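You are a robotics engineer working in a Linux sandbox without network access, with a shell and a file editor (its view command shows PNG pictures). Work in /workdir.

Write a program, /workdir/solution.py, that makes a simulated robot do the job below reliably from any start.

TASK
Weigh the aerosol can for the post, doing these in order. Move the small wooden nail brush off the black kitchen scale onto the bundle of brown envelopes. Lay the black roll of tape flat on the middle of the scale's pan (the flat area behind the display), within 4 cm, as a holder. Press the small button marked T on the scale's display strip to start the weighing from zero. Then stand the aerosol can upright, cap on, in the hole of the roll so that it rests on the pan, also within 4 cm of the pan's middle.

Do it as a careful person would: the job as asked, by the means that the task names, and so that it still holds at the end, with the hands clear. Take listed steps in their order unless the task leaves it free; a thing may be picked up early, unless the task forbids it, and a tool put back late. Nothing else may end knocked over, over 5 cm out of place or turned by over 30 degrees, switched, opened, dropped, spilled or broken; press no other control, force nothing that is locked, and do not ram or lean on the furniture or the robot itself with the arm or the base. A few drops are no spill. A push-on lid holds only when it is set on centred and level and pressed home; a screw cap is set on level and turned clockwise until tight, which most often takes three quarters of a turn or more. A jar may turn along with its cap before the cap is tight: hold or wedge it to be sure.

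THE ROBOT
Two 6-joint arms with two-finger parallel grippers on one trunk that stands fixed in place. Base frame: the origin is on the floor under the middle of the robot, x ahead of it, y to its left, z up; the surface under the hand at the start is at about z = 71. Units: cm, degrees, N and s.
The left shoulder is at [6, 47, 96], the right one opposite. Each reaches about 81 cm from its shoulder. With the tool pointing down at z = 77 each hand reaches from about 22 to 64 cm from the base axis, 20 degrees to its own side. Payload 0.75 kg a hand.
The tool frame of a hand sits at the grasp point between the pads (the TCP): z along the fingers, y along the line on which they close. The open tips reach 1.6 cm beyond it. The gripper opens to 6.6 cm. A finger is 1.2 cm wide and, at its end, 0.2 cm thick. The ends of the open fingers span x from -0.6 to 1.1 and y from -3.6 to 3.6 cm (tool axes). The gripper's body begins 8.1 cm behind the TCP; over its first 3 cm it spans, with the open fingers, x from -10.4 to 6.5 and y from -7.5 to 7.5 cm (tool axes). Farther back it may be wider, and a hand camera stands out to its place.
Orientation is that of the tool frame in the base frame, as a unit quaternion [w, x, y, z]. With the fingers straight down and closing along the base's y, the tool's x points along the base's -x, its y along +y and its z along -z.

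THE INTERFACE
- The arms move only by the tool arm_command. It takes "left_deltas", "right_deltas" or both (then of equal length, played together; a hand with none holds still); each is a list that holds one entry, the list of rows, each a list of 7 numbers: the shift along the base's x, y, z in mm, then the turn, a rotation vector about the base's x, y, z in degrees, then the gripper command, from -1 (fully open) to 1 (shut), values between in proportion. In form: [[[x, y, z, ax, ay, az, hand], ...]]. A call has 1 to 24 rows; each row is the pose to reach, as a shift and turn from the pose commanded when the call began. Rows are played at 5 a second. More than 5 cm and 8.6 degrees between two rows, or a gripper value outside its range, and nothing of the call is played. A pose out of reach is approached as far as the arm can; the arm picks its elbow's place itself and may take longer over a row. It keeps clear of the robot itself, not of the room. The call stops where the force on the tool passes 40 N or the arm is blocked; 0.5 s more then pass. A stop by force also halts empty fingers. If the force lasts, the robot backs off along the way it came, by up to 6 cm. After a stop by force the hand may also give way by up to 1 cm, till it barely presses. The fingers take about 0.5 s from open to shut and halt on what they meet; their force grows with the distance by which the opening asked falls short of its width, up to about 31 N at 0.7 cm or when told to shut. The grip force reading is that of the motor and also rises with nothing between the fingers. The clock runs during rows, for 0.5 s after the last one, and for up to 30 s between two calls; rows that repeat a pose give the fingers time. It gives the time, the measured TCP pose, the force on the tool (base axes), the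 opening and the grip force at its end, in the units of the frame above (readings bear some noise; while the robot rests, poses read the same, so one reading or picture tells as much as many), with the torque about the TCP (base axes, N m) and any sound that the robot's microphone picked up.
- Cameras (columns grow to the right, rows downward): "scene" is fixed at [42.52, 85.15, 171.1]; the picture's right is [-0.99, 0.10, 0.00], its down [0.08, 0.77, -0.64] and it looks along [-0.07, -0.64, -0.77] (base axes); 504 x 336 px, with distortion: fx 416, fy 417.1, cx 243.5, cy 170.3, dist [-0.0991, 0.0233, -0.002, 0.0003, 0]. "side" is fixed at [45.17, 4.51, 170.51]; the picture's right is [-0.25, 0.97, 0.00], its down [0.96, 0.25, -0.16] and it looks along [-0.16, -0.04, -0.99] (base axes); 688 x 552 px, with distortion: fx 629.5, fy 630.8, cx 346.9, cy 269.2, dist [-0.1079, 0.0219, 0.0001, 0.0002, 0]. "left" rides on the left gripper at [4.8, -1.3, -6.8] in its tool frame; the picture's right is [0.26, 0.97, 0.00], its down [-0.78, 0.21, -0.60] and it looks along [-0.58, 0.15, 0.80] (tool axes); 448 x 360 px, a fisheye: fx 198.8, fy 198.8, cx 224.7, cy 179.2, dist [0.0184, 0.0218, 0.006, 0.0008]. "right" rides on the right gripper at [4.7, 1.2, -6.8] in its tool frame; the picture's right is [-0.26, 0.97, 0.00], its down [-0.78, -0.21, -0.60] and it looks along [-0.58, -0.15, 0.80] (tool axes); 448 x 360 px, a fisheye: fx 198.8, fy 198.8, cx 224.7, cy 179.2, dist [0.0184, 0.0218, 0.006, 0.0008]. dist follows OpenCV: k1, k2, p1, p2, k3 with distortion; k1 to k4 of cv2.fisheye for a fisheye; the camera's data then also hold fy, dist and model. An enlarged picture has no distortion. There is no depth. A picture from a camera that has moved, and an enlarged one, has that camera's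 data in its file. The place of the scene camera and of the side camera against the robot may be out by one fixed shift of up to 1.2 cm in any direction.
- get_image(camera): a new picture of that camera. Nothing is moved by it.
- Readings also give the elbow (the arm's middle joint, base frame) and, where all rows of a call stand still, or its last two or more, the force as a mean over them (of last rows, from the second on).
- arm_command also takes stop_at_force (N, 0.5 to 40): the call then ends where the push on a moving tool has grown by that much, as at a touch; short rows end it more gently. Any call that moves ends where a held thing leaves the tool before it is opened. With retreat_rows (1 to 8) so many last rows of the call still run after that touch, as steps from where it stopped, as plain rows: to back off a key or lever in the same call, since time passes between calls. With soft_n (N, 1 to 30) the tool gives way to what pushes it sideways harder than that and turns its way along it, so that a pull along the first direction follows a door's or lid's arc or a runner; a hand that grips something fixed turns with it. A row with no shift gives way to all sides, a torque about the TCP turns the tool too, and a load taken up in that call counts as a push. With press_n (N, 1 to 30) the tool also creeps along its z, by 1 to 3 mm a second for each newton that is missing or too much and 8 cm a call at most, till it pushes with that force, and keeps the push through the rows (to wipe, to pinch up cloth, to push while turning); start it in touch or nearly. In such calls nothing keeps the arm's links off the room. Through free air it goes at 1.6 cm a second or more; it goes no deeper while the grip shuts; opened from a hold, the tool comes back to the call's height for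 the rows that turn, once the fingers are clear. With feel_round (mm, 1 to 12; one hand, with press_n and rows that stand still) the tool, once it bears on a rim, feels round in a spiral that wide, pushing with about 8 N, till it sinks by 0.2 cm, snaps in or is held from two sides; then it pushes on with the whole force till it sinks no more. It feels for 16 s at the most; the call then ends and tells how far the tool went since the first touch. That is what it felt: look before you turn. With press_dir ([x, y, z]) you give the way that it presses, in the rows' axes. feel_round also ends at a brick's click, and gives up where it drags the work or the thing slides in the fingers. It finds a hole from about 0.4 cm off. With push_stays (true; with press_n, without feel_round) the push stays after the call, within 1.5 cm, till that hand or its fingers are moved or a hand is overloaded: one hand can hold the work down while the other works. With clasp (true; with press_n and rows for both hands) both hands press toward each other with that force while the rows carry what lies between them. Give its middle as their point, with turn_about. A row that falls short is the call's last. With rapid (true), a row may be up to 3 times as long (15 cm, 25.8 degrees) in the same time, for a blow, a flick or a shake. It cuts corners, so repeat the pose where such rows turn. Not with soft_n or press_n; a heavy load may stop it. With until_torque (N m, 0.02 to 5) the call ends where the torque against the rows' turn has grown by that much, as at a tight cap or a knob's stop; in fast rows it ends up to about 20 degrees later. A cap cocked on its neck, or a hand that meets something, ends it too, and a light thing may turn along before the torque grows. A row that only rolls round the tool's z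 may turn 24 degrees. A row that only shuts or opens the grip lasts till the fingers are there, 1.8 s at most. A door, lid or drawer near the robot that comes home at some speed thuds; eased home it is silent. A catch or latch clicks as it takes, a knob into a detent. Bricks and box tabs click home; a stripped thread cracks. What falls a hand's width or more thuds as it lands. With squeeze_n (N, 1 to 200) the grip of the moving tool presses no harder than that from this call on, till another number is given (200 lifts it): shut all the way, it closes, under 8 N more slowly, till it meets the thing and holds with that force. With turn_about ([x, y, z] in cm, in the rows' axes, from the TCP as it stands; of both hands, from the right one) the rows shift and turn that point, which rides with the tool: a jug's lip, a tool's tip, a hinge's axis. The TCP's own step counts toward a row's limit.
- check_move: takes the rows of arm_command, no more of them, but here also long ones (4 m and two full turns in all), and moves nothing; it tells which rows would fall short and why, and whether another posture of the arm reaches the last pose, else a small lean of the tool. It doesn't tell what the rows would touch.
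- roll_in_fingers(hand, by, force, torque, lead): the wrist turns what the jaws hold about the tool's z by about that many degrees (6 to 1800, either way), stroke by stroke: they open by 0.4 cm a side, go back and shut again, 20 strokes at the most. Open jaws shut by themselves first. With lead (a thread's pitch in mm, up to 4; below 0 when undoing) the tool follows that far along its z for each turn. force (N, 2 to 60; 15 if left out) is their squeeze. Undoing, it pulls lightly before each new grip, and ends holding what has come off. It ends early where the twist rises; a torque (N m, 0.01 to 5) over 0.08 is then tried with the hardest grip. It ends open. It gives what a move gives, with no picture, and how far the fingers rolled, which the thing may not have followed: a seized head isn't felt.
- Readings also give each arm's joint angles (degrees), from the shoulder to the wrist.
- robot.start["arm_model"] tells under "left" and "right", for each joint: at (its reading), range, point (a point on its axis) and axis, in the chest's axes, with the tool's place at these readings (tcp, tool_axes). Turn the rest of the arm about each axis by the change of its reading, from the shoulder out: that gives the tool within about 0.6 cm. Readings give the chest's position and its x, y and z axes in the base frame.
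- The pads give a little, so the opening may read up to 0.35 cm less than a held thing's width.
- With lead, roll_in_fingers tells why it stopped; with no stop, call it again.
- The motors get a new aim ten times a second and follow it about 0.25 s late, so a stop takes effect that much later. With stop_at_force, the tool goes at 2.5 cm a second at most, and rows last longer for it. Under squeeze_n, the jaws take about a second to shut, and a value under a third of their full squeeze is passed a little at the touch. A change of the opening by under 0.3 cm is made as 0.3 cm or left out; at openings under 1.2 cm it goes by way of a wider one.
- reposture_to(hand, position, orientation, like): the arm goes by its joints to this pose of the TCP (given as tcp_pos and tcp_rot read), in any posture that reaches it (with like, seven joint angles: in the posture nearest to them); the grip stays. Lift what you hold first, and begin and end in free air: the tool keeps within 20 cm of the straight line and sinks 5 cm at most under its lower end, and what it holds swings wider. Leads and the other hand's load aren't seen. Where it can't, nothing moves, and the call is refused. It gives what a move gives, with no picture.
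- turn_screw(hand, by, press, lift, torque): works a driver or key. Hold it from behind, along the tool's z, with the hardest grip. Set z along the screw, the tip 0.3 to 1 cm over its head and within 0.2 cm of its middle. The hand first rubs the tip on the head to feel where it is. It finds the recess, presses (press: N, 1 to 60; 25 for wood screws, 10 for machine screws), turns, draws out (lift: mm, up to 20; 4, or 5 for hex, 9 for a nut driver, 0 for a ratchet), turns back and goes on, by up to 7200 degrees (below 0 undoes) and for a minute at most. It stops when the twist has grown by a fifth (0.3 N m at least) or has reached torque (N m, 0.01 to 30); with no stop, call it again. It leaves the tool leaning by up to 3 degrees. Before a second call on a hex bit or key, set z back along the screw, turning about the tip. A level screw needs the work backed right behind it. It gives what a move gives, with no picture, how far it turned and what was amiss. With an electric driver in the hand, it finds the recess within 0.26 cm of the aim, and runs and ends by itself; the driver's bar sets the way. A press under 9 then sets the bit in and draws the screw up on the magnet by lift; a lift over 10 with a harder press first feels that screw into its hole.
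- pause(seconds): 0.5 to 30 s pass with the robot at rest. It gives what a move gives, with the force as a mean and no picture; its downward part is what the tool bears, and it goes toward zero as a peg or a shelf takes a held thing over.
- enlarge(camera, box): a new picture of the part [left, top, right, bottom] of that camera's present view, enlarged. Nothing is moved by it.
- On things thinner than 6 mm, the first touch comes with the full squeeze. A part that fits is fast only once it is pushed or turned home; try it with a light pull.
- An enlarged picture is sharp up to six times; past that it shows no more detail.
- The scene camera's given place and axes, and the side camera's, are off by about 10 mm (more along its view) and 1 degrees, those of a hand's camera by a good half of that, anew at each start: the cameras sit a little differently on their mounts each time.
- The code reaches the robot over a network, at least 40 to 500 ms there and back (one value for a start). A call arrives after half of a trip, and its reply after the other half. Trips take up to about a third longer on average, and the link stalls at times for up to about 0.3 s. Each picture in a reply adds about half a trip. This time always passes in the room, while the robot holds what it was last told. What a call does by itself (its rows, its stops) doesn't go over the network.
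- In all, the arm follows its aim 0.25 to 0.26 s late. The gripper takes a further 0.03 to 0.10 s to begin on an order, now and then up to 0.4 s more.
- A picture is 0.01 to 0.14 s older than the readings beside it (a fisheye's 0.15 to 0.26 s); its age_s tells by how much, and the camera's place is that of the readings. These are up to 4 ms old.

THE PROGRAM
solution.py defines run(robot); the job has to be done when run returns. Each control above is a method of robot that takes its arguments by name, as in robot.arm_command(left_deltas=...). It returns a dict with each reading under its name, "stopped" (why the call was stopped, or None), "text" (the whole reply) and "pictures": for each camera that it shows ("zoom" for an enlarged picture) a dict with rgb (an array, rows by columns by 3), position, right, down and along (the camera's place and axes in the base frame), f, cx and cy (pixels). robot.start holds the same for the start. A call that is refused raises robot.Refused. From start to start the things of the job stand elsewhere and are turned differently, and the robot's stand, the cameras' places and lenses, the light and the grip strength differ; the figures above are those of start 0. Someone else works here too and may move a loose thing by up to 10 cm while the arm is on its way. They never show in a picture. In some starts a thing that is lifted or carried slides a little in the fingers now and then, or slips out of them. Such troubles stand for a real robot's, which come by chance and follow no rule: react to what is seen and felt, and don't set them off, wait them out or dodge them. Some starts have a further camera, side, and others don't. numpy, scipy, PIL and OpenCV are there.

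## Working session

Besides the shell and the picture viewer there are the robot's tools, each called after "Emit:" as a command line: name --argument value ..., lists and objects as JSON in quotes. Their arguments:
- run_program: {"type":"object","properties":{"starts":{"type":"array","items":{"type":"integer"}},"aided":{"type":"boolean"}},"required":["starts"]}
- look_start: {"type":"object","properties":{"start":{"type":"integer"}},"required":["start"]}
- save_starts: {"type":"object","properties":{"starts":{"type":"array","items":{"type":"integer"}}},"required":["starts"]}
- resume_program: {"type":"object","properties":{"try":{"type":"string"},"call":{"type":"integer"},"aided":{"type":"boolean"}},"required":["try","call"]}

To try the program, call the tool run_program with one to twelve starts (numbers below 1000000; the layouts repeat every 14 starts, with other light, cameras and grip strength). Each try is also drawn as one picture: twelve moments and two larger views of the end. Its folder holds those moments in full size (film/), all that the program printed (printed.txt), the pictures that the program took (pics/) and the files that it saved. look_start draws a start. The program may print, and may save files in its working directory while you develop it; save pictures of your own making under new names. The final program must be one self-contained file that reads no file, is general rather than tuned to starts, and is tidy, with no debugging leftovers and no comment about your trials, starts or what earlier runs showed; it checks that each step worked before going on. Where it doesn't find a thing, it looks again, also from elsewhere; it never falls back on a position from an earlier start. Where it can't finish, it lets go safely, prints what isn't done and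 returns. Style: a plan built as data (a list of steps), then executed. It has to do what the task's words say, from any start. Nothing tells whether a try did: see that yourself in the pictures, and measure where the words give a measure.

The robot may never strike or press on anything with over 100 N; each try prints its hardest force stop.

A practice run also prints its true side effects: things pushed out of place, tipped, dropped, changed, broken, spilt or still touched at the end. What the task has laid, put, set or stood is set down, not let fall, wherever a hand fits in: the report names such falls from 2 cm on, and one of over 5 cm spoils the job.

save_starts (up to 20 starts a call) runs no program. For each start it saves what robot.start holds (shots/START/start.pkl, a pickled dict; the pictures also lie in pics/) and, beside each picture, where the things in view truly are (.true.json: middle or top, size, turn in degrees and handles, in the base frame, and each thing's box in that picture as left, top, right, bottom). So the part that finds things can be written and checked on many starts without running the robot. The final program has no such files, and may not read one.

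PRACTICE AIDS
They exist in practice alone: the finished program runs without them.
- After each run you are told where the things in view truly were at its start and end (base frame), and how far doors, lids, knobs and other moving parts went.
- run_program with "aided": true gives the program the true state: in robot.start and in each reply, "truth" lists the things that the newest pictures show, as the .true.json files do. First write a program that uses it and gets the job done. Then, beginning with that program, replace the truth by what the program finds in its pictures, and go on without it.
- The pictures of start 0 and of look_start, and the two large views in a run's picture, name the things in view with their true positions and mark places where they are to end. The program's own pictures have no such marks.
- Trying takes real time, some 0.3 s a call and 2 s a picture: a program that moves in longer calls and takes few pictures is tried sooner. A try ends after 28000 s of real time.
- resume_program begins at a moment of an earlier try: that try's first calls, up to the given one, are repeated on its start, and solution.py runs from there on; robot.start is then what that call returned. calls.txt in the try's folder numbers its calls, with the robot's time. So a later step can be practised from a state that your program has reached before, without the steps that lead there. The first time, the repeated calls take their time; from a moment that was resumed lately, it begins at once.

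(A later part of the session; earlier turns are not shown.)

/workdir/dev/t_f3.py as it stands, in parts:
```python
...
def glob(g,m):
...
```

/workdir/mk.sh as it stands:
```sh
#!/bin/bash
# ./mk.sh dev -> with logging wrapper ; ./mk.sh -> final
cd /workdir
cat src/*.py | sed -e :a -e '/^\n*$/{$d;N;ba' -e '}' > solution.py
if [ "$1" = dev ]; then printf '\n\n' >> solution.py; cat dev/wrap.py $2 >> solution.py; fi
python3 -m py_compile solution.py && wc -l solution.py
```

Emit:
run_program --starts '[105,106,107,108,109,110,111,112,113,114,115,116]'

```text
start 105: the program ran to its end; ended at 252 s after 187 calls; force stops 0; side effects: none; picture: runs/034_start105/film.png
truly, at the start (base frame, cm): nail brush middle [36.1, -2.3, 74.5], turned -77.0 degrees; bundle of envelopes middle [49.7, 18.8, 71.7], turned 23.0 degrees; duct tape middle [39.6, -25.2, 73.4], turned 40.0 degrees; kitchen scale pan top [43.8, -5.0, 72.8], turned -90.0 degrees; kitchen scale tare button middle [33.4, -10.5, 72.9], slid to -0.0 (shut 0.0, open 0.2); air freshener can middle [60.7, -25.3, 80.7], turned 71.0 degrees; lid middle [60.7, -25.3, 90.0], turned 71.0 degrees; kitchen scale middle [42.0, -5.0, 71.9], turned -90.0 degrees; front short carton flap middle [77.5, -32.1, 85.5], turned to -0.0 degrees (shut 0.0, open 160.0)
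truly, at the end (base frame, cm): nail brush middle [49.5, 18.8, 74.1], turned -40.0 degrees; bundle of envelopes middle [49.7, 18.8, 71.7], turned 23.0 degrees; duct tape middle [43.6, -5.0, 75.2], turned 23.0 degrees; kitchen scale pan top [43.8, -5.0, 72.8], turned -90.0 degrees; kitchen scale tare button middle [33.4, -10.5, 72.9], slid to -0.0 (shut 0.0, open 0.2); air freshener can middle [43.4, -4.7, 82.5], turned 93.0 degrees
truly, parts that move: kitchen scale tare button slides from 0 (shut) to 2 (open) mm: -0 at the start, -0 to 2 on the way, -0 at the end; front short carton flap turns from 0 (shut) to 160 (open) degrees: -0 at the start, -0 to -0 on the way, -0 at the end; shoe box lid turns from 0 (shut) to 165 (open) degrees: -0 at the start, -0 to -0 on the way, -0 at the end; left long carton flap turns from 0 (shut) to 160 (open) degrees: 0 at the start, 0 to 0 on the way, 0 at the end; right long carton flap turns from 0 (shut) to 160 (open) degrees: 0 at the start, 0 to 0 on the way, 0 at the end
Trouble: the left hand was stopped in row 10 (left hand): the held thing left the tool; the commanded pose is now the measured one
Trouble: the can needs a new grip

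start 106: the program ran to its end; ended at 177 s after 134 calls; force stops 0; side effects: none; picture: runs/034_start106/film.png
truly, at the start (base frame, cm): nail brush middle [45.3, 1.2, 74.5], turned -21.0 degrees; bundle of envelopes middle [57.8, 19.1, 71.7], turned 177.0 degrees; duct tape middle [35.1, -31.2, 73.4], turned -15.0 degrees; kitchen scale pan top [43.8, 0.0, 72.8], turned -90.0 degrees; kitchen scale tare button middle [33.4, -5.5, 72.9], slid to -0.0 (shut 0.0, open 0.2); air freshener can middle [46.5, -27.5, 80.7], turned 0.0 degrees; lid middle [46.5, -27.5, 90.0], turned 0.0 degrees; kitchen scale middle [42.0, 0.0, 71.9], turned -90.0 degrees
truly, at the end (base frame, cm): nail brush middle [59.0, 18.9, 74.1], turned -11.0 degrees; bundle of envelopes middle [57.8, 19.1, 71.7], turned 177.0 degrees; duct tape middle [43.7, 0.0, 75.2], turned -34.0 degrees; kitchen scale pan top [43.8, 0.0, 72.8], turned -90.0 degrees; kitchen scale tare button middle [33.4, -5.5, 72.9], slid to -0.0 (shut 0.0, open 0.2); air freshener can middle [43.7, 0.3, 82.5], turned 21.0 degrees
truly, parts that move: kitchen scale tare button slides from 0 (shut) to 2 (open) mm: -0 at the start, -0 to 1.7 on the way, -0 at the end; front short carton flap turns from 0 (shut) to 160 (open) degrees: -0 at the start, -0 to -0 on the way, -0 at the end; shoe box lid turns from 0 (shut) to 165 (open) degrees: -0 at the start, -0 to -0 on the way, -0 at the end

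start 107: the program ran to its end; ended at 174 s after 134 calls; force stops 0; side effects: none; picture: runs/034_start107/film.png
truly, at the start (base frame, cm): nail brush middle [49.4, 0.6, 74.5], turned 175.0 degrees; bundle of envelopes middle [41.3, 21.3, 71.7], turned -56.0 degrees; duct tape middle [32.6, -22.1, 73.4], turned -161.0 degrees; kitchen scale pan top [43.8, -5.0, 72.8], turned -90.0 degrees; kitchen scale tare button middle [33.4, -10.5, 72.9], slid to -0.0 (shut 0.0, open 0.2); air freshener can middle [47.1, -31.0, 80.7], turned 138.0 degrees; lid middle [47.1, -31.0, 90.0], turned 138.0 degrees; kitchen scale middle [42.0, -5.0, 71.9], turned -90.0 degrees; front short carton flap middle [77.5, -32.1, 85.5], turned to -0.0 degrees (shut 0.0, open 160.0)
truly, at the end (base frame, cm): nail brush middle [41.1, 21.2, 74.1], turned -102.0 degrees; bundle of envelopes middle [41.3, 21.3, 71.7], turned -56.0 degrees; duct tape middle [43.9, -5.1, 75.2], turned -123.0 degrees; kitchen scale pan top [43.8, -5.0, 72.8], turned -90.0 degrees; kitchen scale tare button middle [33.4, -10.5, 72.9], slid to -0.0 (shut 0.0, open 0.2); air freshener can middle [43.9, -4.9, 82.5], turned 165.0 degrees
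truly, parts that move: kitchen scale tare button slides from 0 (shut) to 2 (open) mm: -0 at the start, -0 to 1.6 on the way, -0 at the end; front short carton flap turns from 0 (shut) to 160 (open) degrees: -0 at the start, -0 to -0 on the way, -0 at the end; shoe box lid turns from 0 (shut) to 165 (open) degrees: -0 at the start, -0 to -0 on the way, -0 at the end

start 108: the program ran to its end; ended at 200 s after 151 calls; force stops 0; side effects: none; picture: runs/034_start108/film.png
truly, at the start (base frame, cm): nail brush middle [49.1, 9.3, 74.5], turned 46.0 degrees; bundle of envelopes middle [48.0, 30.0, 71.7], turned -166.0 degrees; duct tape middle [33.7, -21.2, 73.4], turned 57.0 degrees; kitchen scale pan top [43.8, 5.0, 72.8], turned -90.0 degrees; kitchen scale tare button middle [33.4, -0.5, 72.9], slid to -0.0 (shut 0.0, open 0.2); air freshener can middle [58.2, -3.6, 80.7], turned -173.0 degrees; lid middle [58.2, -3.6, 90.0], turned -173.0 degrees; kitchen scale middle [42.0, 5.0, 71.9], turned -90.0 degrees
truly, at the end (base frame, cm): nail brush middle [48.0, 29.9, 74.1], turned 87.0 degrees; bundle of envelopes middle [48.0, 30.0, 71.7], turned -166.0 degrees; duct tape middle [43.3, 4.8, 75.2], turned 20.0 degrees; kitchen scale pan top [43.8, 5.0, 72.8], turned -90.0 degrees; kitchen scale tare button middle [33.4, -0.5, 72.9], slid to -0.0 (shut 0.0, open 0.2); air freshener can middle [43.2, 5.0, 82.5], turned -156.0 degrees; lid middle [43.2, 5.0, 91.8], turned -156.0 degrees
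truly, parts that move: kitchen scale tare button slides from 0 (shut) to 2 (open) mm: -0 at the start, -0 to 2 on the way, -0 at the end; front short carton flap turns from 0 (shut) to 160 (open) degrees: -0 at the start, -0 to -0 on the way, -0 at the end; shoe box lid turns from 0 (shut) to 165 (open) degrees: -0 at the start, -0 to -0 on the way, -0 at the end; left long carton flap turns from 0 (shut) to 160 (open) degrees: 0 at the start, 0 to 0 on the way, 0 at the end; right long carton flap turns from 0 (shut) to 160 (open) degrees: 0 at the start, 0 to 0 on the way, 0 at the end
Trouble: the right hand was stopped in row 6 (right hand): the held thing left the tool; the commanded pose is now the measured one

start 109: the program ran to its end; ended at 186 s after 134 calls; force stops 0; side effects: none; picture: runs/034_start109/film.png
truly, at the start (base frame, cm): nail brush middle [46.9, 0.3, 74.5], turned 8.0 degrees; bundle of envelopes middle [48.4, 32.6, 71.7], turned -124.0 degrees; duct tape middle [40.4, -29.3, 73.4], turned -26.0 degrees; kitchen scale pan top [48.8, -5.0, 72.8], turned -90.0 degrees; kitchen scale tare button middle [38.4, -10.5, 72.9], slid to -0.0 (shut 0.0, open 0.2); air freshener can middle [55.4, -22.4, 80.7], turned -36.0 degrees; lid middle [55.4, -22.4, 90.0], turned -36.0 degrees; kitchen scale middle [47.0, -5.0, 71.9], turned -90.0 degrees
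truly, at the end (base frame, cm): nail brush middle [48.5, 32.5, 74.1], turned 89.0 degrees; bundle of envelopes middle [48.4, 32.6, 71.7], turned -124.0 degrees; duct tape middle [48.6, -4.8, 75.2], turned -55.0 degrees; kitchen scale pan top [48.8, -5.0, 72.8], turned -90.0 degrees; kitchen scale tare button middle [38.4, -10.5, 72.9], slid to -0.0 (shut 0.0, open 0.2); air freshener can middle [48.8, -4.7, 82.5], turned -19.0 degrees
truly, parts that move: kitchen scale tare button slides from 0 (shut) to 2 (open) mm: -0 at the start, -0 to 2 on the way, -0 at the end; front short carton flap turns from 0 (shut) to 160 (open) degrees: -0 at the start, -0 to -0 on the way, -0 at the end; left long carton flap turns from 0 (shut) to 160 (open) degrees: 0 at the start, 0 to 0 on the way, 0 at the end

start 110: the program ran to its end; ended at 192 s after 141 calls; force stops 0; side effects: none; picture: runs/034_start110/film.png
truly, at the start (base frame, cm): nail brush middle [36.0, 1.8, 74.5], turned 129.0 degrees; bundle of envelopes middle [46.3, 32.3, 71.7], turned 163.0 degrees; duct tape middle [31.4, -25.3, 73.4], turned -47.0 degrees; kitchen scale pan top [38.8, 5.0, 72.8], turned -90.0 degrees; kitchen scale tare button middle [28.4, -0.5, 72.9], slid to -0.0 (shut 0.0, open 0.2); air freshener can middle [58.2, -8.6, 80.7], turned -10.0 degrees; lid middle [58.2, -8.6, 90.0], turned -10.0 degrees; kitchen scale middle [37.0, 5.0, 71.9], turned -90.0 degrees
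truly, at the end (base frame, cm): nail brush middle [46.5, 32.2, 74.1], turned 160.0 degrees; bundle of envelopes middle [46.3, 32.3, 71.7], turned 163.0 degrees; duct tape middle [38.4, 5.0, 75.2], turned -94.0 degrees; kitchen scale pan top [38.8, 5.0, 72.8], turned -90.0 degrees; kitchen scale tare button middle [28.4, -0.5, 72.9], slid to -0.0 (shut 0.0, open 0.2); air freshener can middle [38.4, 5.0, 82.5], turned 18.0 degrees; lid middle [38.4, 5.0, 91.8], turned 18.0 degrees
truly, parts that move: kitchen scale tare button slides from 0 (shut) to 2 (open) mm: -0 at the start, -0 to -0 on the way, -0 at the end; front short carton flap turns from 0 (shut) to 160 (open) degrees: -0 at the start, -0 to -0 on the way, -0 at the end; shoe box lid turns from 0 (shut) to 165 (open) degrees: -0 at the start, -0 to -0 on the way, -0 at the end; left long carton flap turns from 0 (shut) to 160 (open) degrees: 0 at the start, 0 to 0 on the way, 0 at the end; right long carton flap turns from 0 (shut) to 160 (open) degrees: 0 at the start, 0 to 0 on the way, 0 at the end

start 111: the program ran to its end; ended at 167 s after 130 calls; force stops 0; side effects: none; picture: runs/034_start111/film.png
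truly, at the start (base frame, cm): nail brush middle [42.5, 2.6, 74.5], turned 94.0 degrees; bundle of envelopes middle [59.0, 32.4, 71.7], turned -12.0 degrees; duct tape middle [45.2, -20.4, 73.4], turned -56.0 degrees; kitchen scale pan top [48.8, 5.0, 72.8], turned -90.0 degrees; kitchen scale tare button middle [38.4, -0.5, 72.9], slid to -0.0 (shut 0.0, open 0.2); air freshener can middle [60.7, -18.3, 80.7], turned -110.0 degrees; lid middle [60.7, -18.3, 90.0], turned -110.0 degrees; kitchen scale middle [47.0, 5.0, 71.9], turned -90.0 degrees
truly, at the end (base frame, cm): nail brush middle [59.2, 32.4, 74.1], turned 150.0 degrees; bundle of envelopes middle [59.0, 32.4, 71.7], turned -12.0 degrees; duct tape middle [49.3, 4.7, 75.2], turned -132.0 degrees; kitchen scale pan top [48.8, 5.0, 72.8], turned -90.0 degrees; kitchen scale tare button middle [38.4, -0.5, 72.9], slid to -0.0 (shut 0.0, open 0.2); air freshener can middle [49.3, 4.8, 82.5], turned -97.0 degrees; lid middle [49.3, 4.8, 91.8], turned -97.0 degrees
truly, parts that move: kitchen scale tare button slides from 0 (shut) to 2 (open) mm: -0 at the start, -0 to 1.5 on the way, -0 at the end; shoe box lid turns from 0 (shut) to 165 (open) degrees: -0 at the start, -0 to -0 on the way, -0 at the end; front short carton flap turns from 0 (shut) to 160 (open) degrees: -0 at the start, -0 to -0 on the way, -0 at the end; left long carton flap turns from 0 (shut) to 160 (open) degrees: 0 at the start, 0 to 0 on the way, 0 at the end; right long carton flap turns from 0 (shut) to 160 (open) degrees: 0 at the start, 0 to 0 on the way, 0 at the end

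start 112: the program ran to its end; ended at 192 s after 130 calls; force stops 0; side effects: none; picture: runs/034_start112/film.png
truly, at the start (base frame, cm): nail brush middle [38.5, 4.0, 74.5], turned -89.0 degrees; bundle of envelopes middle [46.2, 25.5, 71.7], turned -135.0 degrees; duct tape middle [36.6, -27.3, 73.4], turned -4.0 degrees; kitchen scale pan top [43.8, 0.0, 72.8], turned -90.0 degrees; kitchen scale tare button middle [33.4, -5.5, 72.9], slid to -0.0 (shut 0.0, open 0.2); air freshener can middle [52.4, -18.9, 80.7], turned 127.0 degrees; lid middle [52.4, -18.9, 90.0], turned 127.0 degrees; kitchen scale middle [42.0, 0.0, 71.9], turned -90.0 degrees
truly, at the end (base frame, cm): nail brush middle [46.1, 25.6, 74.1], turned -50.0 degrees; bundle of envelopes middle [46.2, 25.5, 71.7], turned -135.0 degrees; duct tape middle [43.6, -0.2, 75.2], turned 82.0 degrees; kitchen scale pan top [43.8, 0.0, 72.8], turned -90.0 degrees; kitchen scale tare button middle [33.4, -5.5, 72.9], slid to -0.0 (shut 0.0, open 0.2); air freshener can middle [43.5, 0.0, 82.5], turned 145.0 degrees
truly, parts that move: kitchen scale tare button slides from 0 (shut) to 2 (open) mm: -0 at the start, -0 to 1.8 on the way, -0 at the end; shoe box lid turns from 0 (shut) to 165 (open) degrees: -0 at the start, -0 to -0 on the way, -0 at the end; front short carton flap turns from 0 (shut) to 160 (open) degrees: -0 at the start, -0 to -0 on the way, -0 at the end; left long carton flap turns from 0 (shut) to 160 (open) degrees: 0 at the start, 0 to 0 on the way, 0 at the end; right long carton flap turns from 0 (shut) to 160 (open) degrees: 0 at the start, 0 to 0 on the way, 0 at the end

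start 113: the program ran to its end; ended at 188 s after 130 calls; force stops 0; side effects: none; picture: runs/034_start113/film.png
truly, at the start (base frame, cm): nail brush middle [37.7, 5.4, 74.5], turned -168.0 degrees; bundle of envelopes middle [40.1, 36.8, 71.7], turned 77.0 degrees; duct tape middle [28.4, -30.7, 73.4], turned 110.0 degrees; kitchen scale pan top [38.8, 0.0, 72.8], turned -90.0 degrees; kitchen scale tare button middle [28.4, -5.5, 72.9], slid to -0.0 (shut 0.0, open 0.2); air freshener can middle [47.1, -24.1, 80.7], turned -172.0 degrees; lid middle [47.1, -24.1, 90.0], turned -172.0 degrees; kitchen scale middle [37.0, 0.0, 71.9], turned -90.0 degrees; front short carton flap middle [72.5, -27.1, 85.5], turned to -0.0 degrees (shut 0.0, open 160.0)
truly, at the end (base frame, cm): nail brush middle [39.9, 36.8, 74.1], turned 179.0 degrees; bundle of envelopes middle [40.1, 36.8, 71.7], turned 77.0 degrees; duct tape middle [38.5, 0.1, 75.2], turned 64.0 degrees; kitchen scale pan top [38.8, 0.0, 72.8], turned -90.0 degrees; kitchen scale tare button middle [28.4, -5.5, 72.9], slid to -0.0 (shut 0.0, open 0.2); air freshener can middle [38.3, 0.3, 82.5], turned -144.0 degrees; lid middle [38.3, 0.3, 91.8], turned -144.0 degrees
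truly, parts that move: kitchen scale tare button slides from 0 (shut) to 2 (open) mm: -0 at the start, -0 to 1 on the way, -0 at the end; front short carton flap turns from 0 (shut) to 160 (open) degrees: -0 at the start, -0 to -0 on the way, -0 at the end; shoe box lid turns from 0 (shut) to 165 (open) degrees: -0 at the start, -0 to -0 on the way, -0 at the end; left long carton flap turns from 0 (shut) to 160 (open) degrees: 0 at the start, 0 to 0 on the way, 0 at the end; right long carton flap turns from 0 (shut) to 160 (open) degrees: 0 at the start, 0 to 0 on the way, 0 at the end

start 114: the program ran to its end; ended at 213 s after 149 calls; force stops 0; side effects: none; picture: runs/034_start114/film.png
truly, at the start (base frame, cm): nail brush middle [43.5, -3.1, 74.5], turned 95.0 degrees; bundle of envelopes middle [53.3, 22.5, 71.7], turned -109.0 degrees; duct tape middle [41.4, -29.4, 73.4], turned 97.0 degrees; kitchen scale pan top [48.8, 0.0, 72.8], turned -90.0 degrees; kitchen scale tare button middle [38.4, -5.5, 72.9], slid to -0.0 (shut 0.0, open 0.2); air freshener can middle [69.4, -17.2, 80.7], turned 129.0 degrees; kitchen scale middle [47.0, 0.0, 71.9], turned -90.0 degrees; lid middle [69.4, -17.2, 90.0], turned 129.0 degrees
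truly, at the end (base frame, cm): nail brush middle [53.3, 22.5, 74.1], turned 129.0 degrees; bundle of envelopes middle [53.4, 22.4, 71.7], turned -109.0 degrees; duct tape middle [48.8, -0.1, 75.2], turned 43.0 degrees; kitchen scale pan top [48.8, 0.0, 72.8], turned -90.0 degrees; kitchen scale tare button middle [38.4, -5.5, 72.9], slid to -0.0 (shut 0.0, open 0.2); air freshener can middle [48.8, 0.1, 82.5], turned 152.0 degrees
truly, parts that move: kitchen scale tare button slides from 0 (shut) to 2 (open) mm: -0 at the start, -0 to 2 on the way, -0 at the end; shoe box lid turns from 0 (shut) to 165 (open) degrees: -0 at the start, -0 to -0 on the way, -0 at the end; front short carton flap turns from 0 (shut) to 160 (open) degrees: -0 at the start, -0 to -0 on the way, -0 at the end; left long carton flap turns from 0 (shut) to 160 (open) degrees: 0 at the start, 0 to 0 on the way, 0 at the end; right long carton flap turns from 0 (shut) to 160 (open) degrees: 0 at the start, 0 to 0 on the way, 0 at the end
Trouble: the left hand was stopped in row 8 (left hand): the held thing left the tool; the commanded pose is now the measured one

start 115: the program ran to its end; ended at 197 s after 140 calls; force stops 0; side effects: none; picture: runs/034_start115/film.png
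truly, at the start (base frame, cm): nail brush middle [47.3, 6.7, 74.5], turned 18.0 degrees; bundle of envelopes middle [60.0, 30.1, 71.7], turned 178.0 degrees; duct tape middle [39.5, -22.8, 73.4], turned 126.0 degrees; kitchen scale pan top [48.8, 5.0, 72.8], turned -90.0 degrees; kitchen scale tare button middle [38.4, -0.5, 72.9], slid to -0.0 (shut 0.0, open 0.2); air freshener can middle [62.7, -19.8, 80.7], turned -17.0 degrees; kitchen scale middle [47.0, 5.0, 71.9], turned -90.0 degrees; lid middle [62.7, -19.8, 90.0], turned -17.0 degrees
truly, at the end (base frame, cm): nail brush middle [60.2, 30.0, 74.1], turned 9.0 degrees; bundle of envelopes middle [60.1, 30.1, 71.7], turned 178.0 degrees; duct tape middle [49.2, 4.5, 75.2], turned 23.0 degrees; kitchen scale pan top [48.8, 5.0, 72.8], turned -90.0 degrees; kitchen scale tare button middle [38.4, -0.5, 72.9], slid to -0.0 (shut 0.0, open 0.2); air freshener can middle [49.1, 4.8, 82.5], turned 8.0 degrees; lid middle [49.1, 4.8, 91.8], turned 8.0 degrees
truly, parts that move: kitchen scale tare button slides from 0 (shut) to 2 (open) mm: -0 at the start, -0 to 2 on the way, -0 at the end; shoe box lid turns from 0 (shut) to 165 (open) degrees: -0 at the start, -0 to -0 on the way, -0 at the end; front short carton flap turns from 0 (shut) to 160 (open) degrees: -0 at the start, -0 to -0 on the way, -0 at the end; left long carton flap turns from 0 (shut) to 160 (open) degrees: 0 at the start, 0 to 0 on the way, 0 at the end; right long carton flap turns from 0 (shut) to 160 (open) degrees: 0 at the start, 0 to 0 on the way, 0 at the end

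start 116: the program ran to its end; ended at 71 s after 60 calls; force stops 0; side effects: none; picture: runs/034_start116/film.png
truly, at the start (base frame, cm): nail brush middle [38.8, 10.2, 74.5], turned 14.0 degrees; bundle of envelopes middle [48.3, 31.0, 71.7], turned -159.0 degrees; duct tape middle [33.6, -15.2, 73.4], turned 30.0 degrees; kitchen scale pan top [43.8, 5.0, 72.8], turned -90.0 degrees; kitchen scale tare button middle [33.4, -0.5, 72.9], slid to -0.0 (shut 0.0, open 0.2); air freshener can middle [56.4, -16.1, 80.7], turned 44.0 degrees; lid middle [56.4, -16.1, 90.0], turned 44.0 degrees; kitchen scale middle [42.0, 5.0, 71.9], turned -90.0 degrees
truly, at the end (base frame, cm): nail brush middle [38.8, 10.2, 74.5], turned 14.0 degrees; bundle of envelopes middle [48.3, 31.0, 71.7], turned -159.0 degrees; duct tape middle [33.6, -15.2, 73.4], turned 30.0 degrees; kitchen scale pan top [43.8, 5.0, 72.8], turned -90.0 degrees; kitchen scale tare button middle [33.4, -0.5, 72.9], slid to -0.0 (shut 0.0, open 0.2); air freshener can middle [56.4, -16.1, 80.7], turned 44.0 degrees; lid middle [56.4, -16.1, 90.0], turned 44.0 degrees
truly, parts that move: kitchen scale tare button slides from 0 (shut) to 2 (open) mm: -0 at the start, -0 to -0 on the way, -0 at the end
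Trouble: no hand reaches the brush
Trouble: no hand reaches the brush
Trouble: no hand reaches the brush
Trouble: no hand reaches the brush
Trouble: no hand reaches the brush
Trouble: no hand reaches the brush
Trouble: no hand reaches the brush
Trouble: no hand reaches the brush
Not done: move the nail brush onto the envelopes
Not done: lay the roll of tape on the middle of the pan
Not done: press T to weigh from zero
Not done: stand the can in the roll
Not done: take the hands away and look it all over
```

```bash
cd /workdir; ls runs/034_start110/pics | grep png | sed -n 36,75p | tr '\n' ' '; echo; sed -n 72,104p runs/034_start110/calls.txt | tr '\n' ';'; echo; ls runs/034_start116/pics | grep png | tr '\n' ' '; python3 - <<'EOF'
import cv2,glob,numpy as np
fs=sorted(glob.glob('runs/034_start110/pics/*_zoom.png'))[6:]
print(fs)
ims=[]
for f in fs[:6]:
    im=cv2.resize(cv2.imread(f),(400,400)); im=(255*(im/255.)**0.7).astype(np.uint8); cv2.putText(im,f.split('/')[-1],(5,15),0,0.5,(0,255,255),1); ims.append(im)
cv2.imwrite('/tmp/m.png',np.hstack(ims[:3]))
EOF
```

```text
066_scene.png 067_side.png 068_right.png 072_right.png 074_right.png 078_scene.png 079_side.png 080_right.png 083_right.png 085_right.png 090_right.png 091_scene.png 092_side.png 095_scene.png 096_side.png 097_right.png 099_right.png 102_right.png 109_right.png 110_zoom.png 111_scene.png 112_side.png 117_scene.png 118_side.png 119_right.png 122_right.png 125_right.png 127_right.png 131_scene.png 132_side.png 133_right.png 137_right.png 138_zoom.png 139_zoom.png 140_left.png 142_right.png 143_left.png 145_right.png 146_left.png 149_right.png 
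72 92.2 s arm_command;73 92.3 s get_image;74 94.5 s arm_command;75 95.9 s arm_command;76 98.7 s arm_command;77 98.8 s get_image;78 99.2 s get_image;79 99.9 s get_image;80 101.9 s arm_command;81 104.2 s arm_command;82 104.3 s get_image;83 104.9 s get_image;84 105.9 s get_image;85 108.3 s arm_command;86 108.4 s get_image;87 110.2 s arm_command;88 110.3 s get_image;89 112.5 s arm_command;90 114.9 s arm_command;91 117.3 s arm_command;92 118.8 s arm_command;93 121.7 s arm_command;94 121.8 s get_image;95 122.5 s enlarge;96 122.7 s get_image;97 123.4 s get_image;98 128.8 s arm_command;99 131.6 s reposture_to;100 136.3 s arm_command;101 136.4 s get_image;102 137.0 s get_image;103 137.8 s get_image;104 140.1 s arm_command;
000_left.png 000_right.png 000_scene.png 000_side.png 005_zoom.png 007_zoom.png 009_zoom.png 015_zoom.png 017_zoom.png 020_zoom.png 021_scene.png 022_side.png 023_left.png 024_right.png 025_scene.png 026_side.png 027_scene.png 028_side.png 030_scene.png 031_side.png 032_scene.png 033_side.png 035_scene.png 036_side.png 037_scene.png 038_side.png 040_scene.png 041_side.png 042_scene.png 043_side.png 045_scene.png 046_side.png 047_scene.png 048_side.png 050_scene.png 051_side.png 052_scene.png 053_side.png 055_scene.png 056_side.png 057_scene.png 058_side.png 060_scene.png 061_side.png 062_scene.png 063_side.png ['runs/034_start110/pics/110_zoom.png', 'runs/034_start110/pics/138_zoom.png', 'runs/034_start110/pics/139_zoom.png', 'runs/034_start110/pics/155_zoom.png', 'runs/034_start110/pics/156_zoom.png']
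```

View /tmp/m.png

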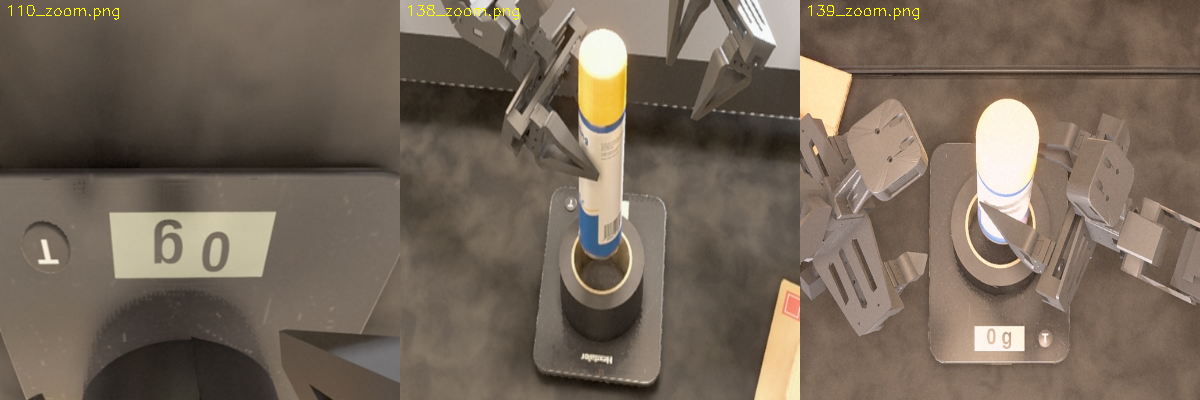

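```bash
cd /workdir && python3 - <<'EOF'
import cv2,glob,numpy as np
ims=[]
for n in ('097_right','102_right','156_zoom'):
    im=cv2.imread(f'runs/034_start110/pics/{n}.png'); im=cv2.resize(im,(int(im.shape[1]*380/im.shape[0]),380)); im=(255*(im/255.)**0.7).astype(np.uint8); cv2.putText(im,n,(5,15),0,0.5,(0,255,255),1); ims.append(im)
cv2.imwrite('/tmp/m.png',np.hstack(ims))
EOF
cat > /tmp/r110.py <<'EOF'
def run(robot):
    print(robot.start['t'], robot.start.get('heard'), robot.start['right_tcp_pos'], robot.start['right_contact_force'])
EOF
cp /tmp/r110.py solution.py
```

```text
(no output)
```

View /tmp/m.png

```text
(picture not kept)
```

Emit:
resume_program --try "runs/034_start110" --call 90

```text
start 110: the program ran to its end; ended at 115 s after 0 calls; force stops 0; side effects: none; picture: runs/035_start110/film.png
truly, at the start (base frame, cm): nail brush middle [36.0, 1.8, 74.5], turned 129.0 degrees; bundle of envelopes middle [46.3, 32.3, 71.7], turned 163.0 degrees; duct tape middle [31.4, -25.3, 73.4], turned -47.0 degrees; kitchen scale pan top [38.8, 5.0, 72.8], turned -90.0 degrees; kitchen scale tare button middle [28.4, -0.5, 72.9], slid to -0.0 (shut 0.0, open 0.2); air freshener can middle [58.2, -8.6, 80.7], turned -10.0 degrees; lid middle [58.2, -8.6, 90.0], turned -10.0 degrees; kitchen scale middle [37.0, 5.0, 71.9], turned -90.0 degrees
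truly, at the end (base frame, cm): nail brush middle [46.5, 32.2, 74.1], turned 160.0 degrees; bundle of envelopes middle [46.3, 32.3, 71.7], turned 163.0 degrees; duct tape middle [38.4, 5.0, 75.2], turned -94.0 degrees; kitchen scale pan top [38.8, 5.0, 72.8], turned -90.0 degrees; kitchen scale tare button middle [28.4, -0.5, 72.9], slid to -0.0 (shut 0.0, open 0.2); air freshener can middle [58.2, -8.6, 80.7], turned -10.0 degrees; kitchen scale middle [37.0, 5.0, 71.9], turned -90.0 degrees; lid middle [58.2, -8.6, 90.0], turned -10.0 degrees
truly, parts that move: kitchen scale tare button slides from 0 (shut) to 2 (open) mm: -0 at the start, -0 to -0 on the way, -0 at the end; front short carton flap turns from 0 (shut) to 160 (open) degrees: -0 at the start, -0 to -0 on the way, -0 at the end; shoe box lid turns from 0 (shut) to 165 (open) degrees: -0 at the start, -0 to -0 on the way, -0 at the end
114.9 click [28.53, -0.45, 75.05] [9.1, 19.5, -7.0]
```

```bash
cd /workdir && ./mk.sh
```

```text
1546 solution.py
```

```bash
cd /workdir; for r in runs/032_start{82,84,85,87,88}; do echo $r; sed -n '/==== tare/,/== view_from/p' $r/log.txt | grep "SOUND\| at " | tail -4 | sed 's/dq .* sl/sl/' | cut -c1-150; done; python3 - <<'EOF'
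import cv2,glob,numpy as np
ims=[]
for n in ('021_scene','022_side','023_left','024_right'):
    im=cv2.imread(f'runs/034_start116/pics/{n}.png'); im=cv2.resize(im,(int(im.shape[1]*400/im.shape[0]),400)); im=(255*(im/255.)**0.7).astype(np.uint8); cv2.putText(im,n,(5,15),0,0.5,(0,255,255),1); ims.append(im)
a,b=np.hstack(ims[:2]),np.hstack(ims[2:]); w=max(a.shape[1],b.shape[1])
cv2.imwrite('/tmp/m.png',np.vstack([np.pad(x,((0,0),(0,w-x.shape[1]),(0,0))) for x in (a,b)]))
EOF
```

```text
runs/032_start82
 114.8 #77 right at [28.59 -0.34 75.89] miss [-0.06  0.04  0.03] sl [-1  1 -1 -1 -1  1] q [63 47 75  4 58 23] F [-7.4, -14.3, 5.0] op 0.0
 117.6 SOUND heard: click
 117.6 #79 right at [28.64 -0.47 74.22] miss [-0.   -0.09  0.15] sl [-1  1 -1 -1 -1  1] q [63 49 74  4 57 23] F [-8.4, -14.8, 8.5] op 0.0
 120.4 #80 right at [28.93  0.08 82.66] miss [ 0.29  0.43 -0.01] sl [-1 -1 -1  1  1  1] q [63 41 72  4 67 24] F [1.4, 3.1, -8.1] op 0.0
runs/032_start84
 115.7 #81 right at [33.77 -5.19 74.2 ] miss [0.13 0.07 0.07] sl [ 1  1 -1 -1  1 -1] q [ 57  47  79  -2  55 -31] F [-3.5, -5.8, 4.9] op 0.0
 117.4 SOUND heard: click
 117.4 #82 right at [33.66 -5.37 74.11] miss [ 0.01 -0.11 -0.02] sl [ 1  1 -1  1  1  1] q [ 57  47  79  -2  56 -31] F [-1.3, -3.7, 3.2] op 0.0
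 120.1 #83 right at [33.66 -5.06 82.8 ] miss [-0.01  0.19  0.06] sl [ 1 -1 -1  1  1  1] q [ 57  39  76  -1  68 -31] F [-3.2, -2.3, -8.6] op 0.0
runs/032_start85
 112.5 #80 right at [29.   -5.33 74.29] miss [0.14 0.13 0.14] sl [-1  1 -1 -1 -1  1] q [ 62  42  89   0  47 -35] F [-4.2, -6.5, 6.0] op 0.0
 114.4 SOUND heard: click
 114.4 #81 right at [28.92 -5.44 74.01] miss [ 0.06  0.01 -0.14] sl [-1  1  1  1  1  1] q [ 62  42  90   1  46 -35] F [6.9, 11.8, 6.0] op 0.0
 117.0 #82 right at [28.97 -5.25 82.83] miss [0.1  0.17 0.08] sl [ 1 -1 -1 -1  1 -1] q [ 62  33  87   1  59 -35] F [-0.6, -2.2, -9.0] op 0.0
runs/032_start87
 100.2 #77 right at [37.81 -1.03 75.68] miss [-0.08 -0.1  -0.13] sl [-1  1 -1 -1 -1  1] q [58 49 73 -7 46 22] F [-11.8, -16.4, 4.4] op 0.0
 102.7 SOUND heard: click
 102.7 #79 right at [38.25 -0.72 74.32] miss [0.17 0.06 0.28] sl [ 1  1 -1 -1 -1  1] q [58 51 72 -8 44 22] F [-6.7, -13.2, 7.6] op 0.0
 105.2 #80 right at [37.05 -1.55 82.6 ] miss [0.23 0.2  0.13] sl [ 1 -1  1  1  1 -1] q [58 40 76 -7 52 22] F [8.8, 12.2, -5.8] op 0.0
runs/032_start88
 121.5 #77 right at [32.69 -1.06 75.79] miss [-0.21 -0.22 -0.08] sl [-1  1 -1 -1 -1  1] q [60 48 73 -3 54 21] F [-8.4, -12.8, 5.2] op 0.0
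 124.4 SOUND heard: click
 124.4 #79 right at [33.12 -0.68 74.24] miss [0.13 0.09 0.17] sl [-1  1 -1 -1 -1  1] q [60 51 72 -3 53 21] F [-10.3, -16.2, 8.1] op 0.0
 127.2 #80 right at [32.78 -0.81 82.93] miss [0.4  0.46 0.3 ] sl [ 1 -1 -1  1  1 -1] q [60 41 72 -3 61 21] F [8.4, 13.9, -6.0] op 0.0
```

View /tmp/m.png

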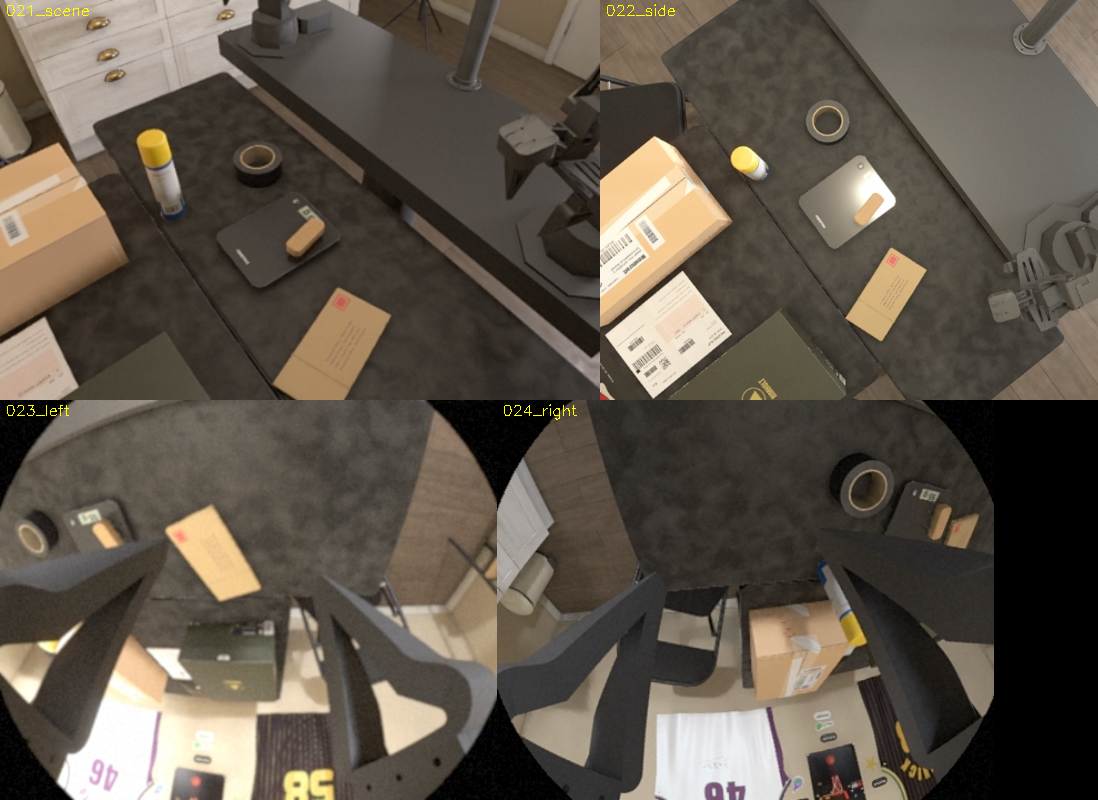

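```bash
cd /workdir && ./mk.sh dev
```

```text
1624 solution.py
```

Emit:
run_program --starts '[116]' --aided true

```text
start 116: the program ran to its end; ended at 192 s after 129 calls; force stops 0; side effects: none; picture: runs/036_start116/film.png
truly, at the start (base frame, cm): nail brush middle [38.8, 10.2, 74.5], turned 14.0 degrees; bundle of envelopes middle [48.3, 31.0, 71.7], turned -159.0 degrees; duct tape middle [33.6, -15.2, 73.4], turned 30.0 degrees; kitchen scale pan top [43.8, 5.0, 72.8], turned -90.0 degrees; kitchen scale tare button middle [33.4, -0.5, 72.9], slid to -0.0 (shut 0.0, open 0.2); air freshener can middle [56.4, -16.1, 80.7], turned 44.0 degrees; lid middle [56.4, -16.1, 90.0], turned 44.0 degrees; kitchen scale middle [42.0, 5.0, 71.9], turned -90.0 degrees
truly, at the end (base frame, cm): nail brush middle [48.4, 30.8, 74.1], turned 20.0 degrees; bundle of envelopes middle [48.3, 31.0, 71.7], turned -159.0 degrees; duct tape middle [43.9, 4.8, 75.2], turned -39.0 degrees; kitchen scale pan top [43.8, 5.0, 72.8], turned -90.0 degrees; kitchen scale tare button middle [33.4, -0.5, 72.9], slid to -0.0 (shut 0.0, open 0.2); air freshener can middle [43.9, 5.0, 82.5], turned 65.0 degrees; lid middle [43.9, 5.0, 91.8], turned 65.0 degrees
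truly, parts that move: kitchen scale tare button slides from 0 (shut) to 2 (open) mm: -0 at the start, -0 to 1.2 on the way, -0 at the end; shoe box lid turns from 0 (shut) to 165 (open) degrees: -0 at the start, -0 to -0 on the way, -0 at the end; front short carton flap turns from 0 (shut) to 160 (open) degrees: -0 at the start, -0 to -0 on the way, -0 at the end; left long carton flap turns from 0 (shut) to 160 (open) degrees: 0 at the start, 0 to 0 on the way, 0 at the end; right long carton flap turns from 0 (shut) to 160 (open) degrees: 0 at the start, 0 to 0 on the way, 0 at the end
t 191.2 cpu 26 calls 129 pics 72 troubles 0
```

```bash
cd /workdir && sed -n '/mount right/,$p' runs/036_start116/log.txt | head -36 | cut -c1-130
```

```text
  21.4 mount right [ 3.74  1.41 -6.34]
  21.4    put scale [40.98  4.63 71.  ] 
  21.4   p6 scene scale True 1.02/1.00 [41.29  4.76 71.  ] 
  21.4   p7 side scale True 0.78/1.00 [41.27  4.77 71.  ] 
  21.4    put bundle [47.5  30.57 71.  ] 
  21.4   p6 scene bundle True 0.96/0.83 [47.22 30.67 71.  ] err [-1.08 -0.33 -0.  ] tilt 0/0
  21.4   p7 side bundle True 1.01/1.00 [47.03 30.05 71.01] err [-1.27 -0.95  0.01] tilt 0/0
  21.4    put can [ 55.16 -16.84  71.  ] 
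  21.4   p6 scene can True 1.17/1.00 [ 55.42 -16.86  71.  ] err [-0.98 -0.76  0.05] tilt 0/0
  21.4   p7 side can True 1.04/1.00 [ 55.48 -16.83  71.  ] err [-0.91 -0.73  0.05] tilt 0/0
  21.4    put tape [ 33.4  -14.92  71.  ] 
  21.4   p6 scene tape True 0.77/1.00 [ 32.96 -15.68  71.  ] err [-0.64 -0.48  0.  ] tilt 0/0
  21.4   p7 side tape True 1.09/1.00 [ 32.93 -15.55  71.  ] err [-0.67 -0.35  0.  ] tilt 0/0
  21.4    put brush [37.31  8.75 72.8 ] 
  21.4   p6 scene brush True 0.86/1.00 [37.98  9.51 72.79] err [-0.82 -0.69 -0.01] tilt 0/0
  21.4   p7 side brush True 1.14/1.00 [38.06  9.79 72.81] err [-0.74 -0.4   0.01] tilt 0/0
  21.4   p8 left scale True 0.69/0.48 [41.31  5.27 71.  ] 
  21.4   p8 left bundle True 1.00/0.97 [47.65 30.86 71.  ] err [-0.65 -0.14  0.  ] tilt 0/0
  21.4   p8 left tape True 0.51/0.56 [ 32.97 -15.18  70.99] err [-0.63  0.03 -0.01] tilt 0/0
  21.4   p8 left brush True 0.81/0.54 [38.18 10.1  72.82] err [-0.62 -0.1   0.02] tilt 0/0
  21.4   p9 right scale True 1.26/0.64 [41.17  4.79 70.99] 
  21.4   p9 right bundle True 0.71/0.19 [47.69 30.4  71.01] err [-0.62 -0.6   0.01] tilt 0/0
  21.4   p9 right can True 0.94/0.45 [ 56.06 -16.37  70.98] err [-0.34 -0.26  0.03] tilt 0/0
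  21.4   p9 right tape True 0.87/1.00 [ 33.39 -15.45  71.01] err [-0.21 -0.24  0.01] tilt 0/0
  21.4    put brush [38.14  8.85 72.8 ] 
  21.4   p9 right brush True 1.02/0.93 [38.48  9.83 72.79] err [-0.31 -0.36 -0.01] tilt 0/0
  21.4 ==== move brush
  21.4 == pick brush
  21.4 == close_in brush
  21.4 == survey
  21.4   p10 scene scale True 1.28/0.88 [41.54  4.72 70.99] 
  21.4   p10 scene bundle True 0.95/0.83 [47.73 30.66 71.03] err [-0.57 -0.34  0.03] tilt 0/0
  21.4   p10 scene can True 1.16/1.00 [ 56.11 -16.15  70.98] err [-0.3  -0.05  0.03] tilt 0/0
  21.4   p10 scene tape True 0.73/1.00 [ 33.42 -15.33  71.01] err [-0.18 -0.12  0.01] tilt 0/0
  21.4   p10 scene brush True 0.82/1.00 [38.47  9.83 72.8 ] err [-0.33 -0.37 -0.  ] tilt 0/0
  21.4   p11 side scale True 0.80/0.97 [41.52  4.71 70.98] 
```

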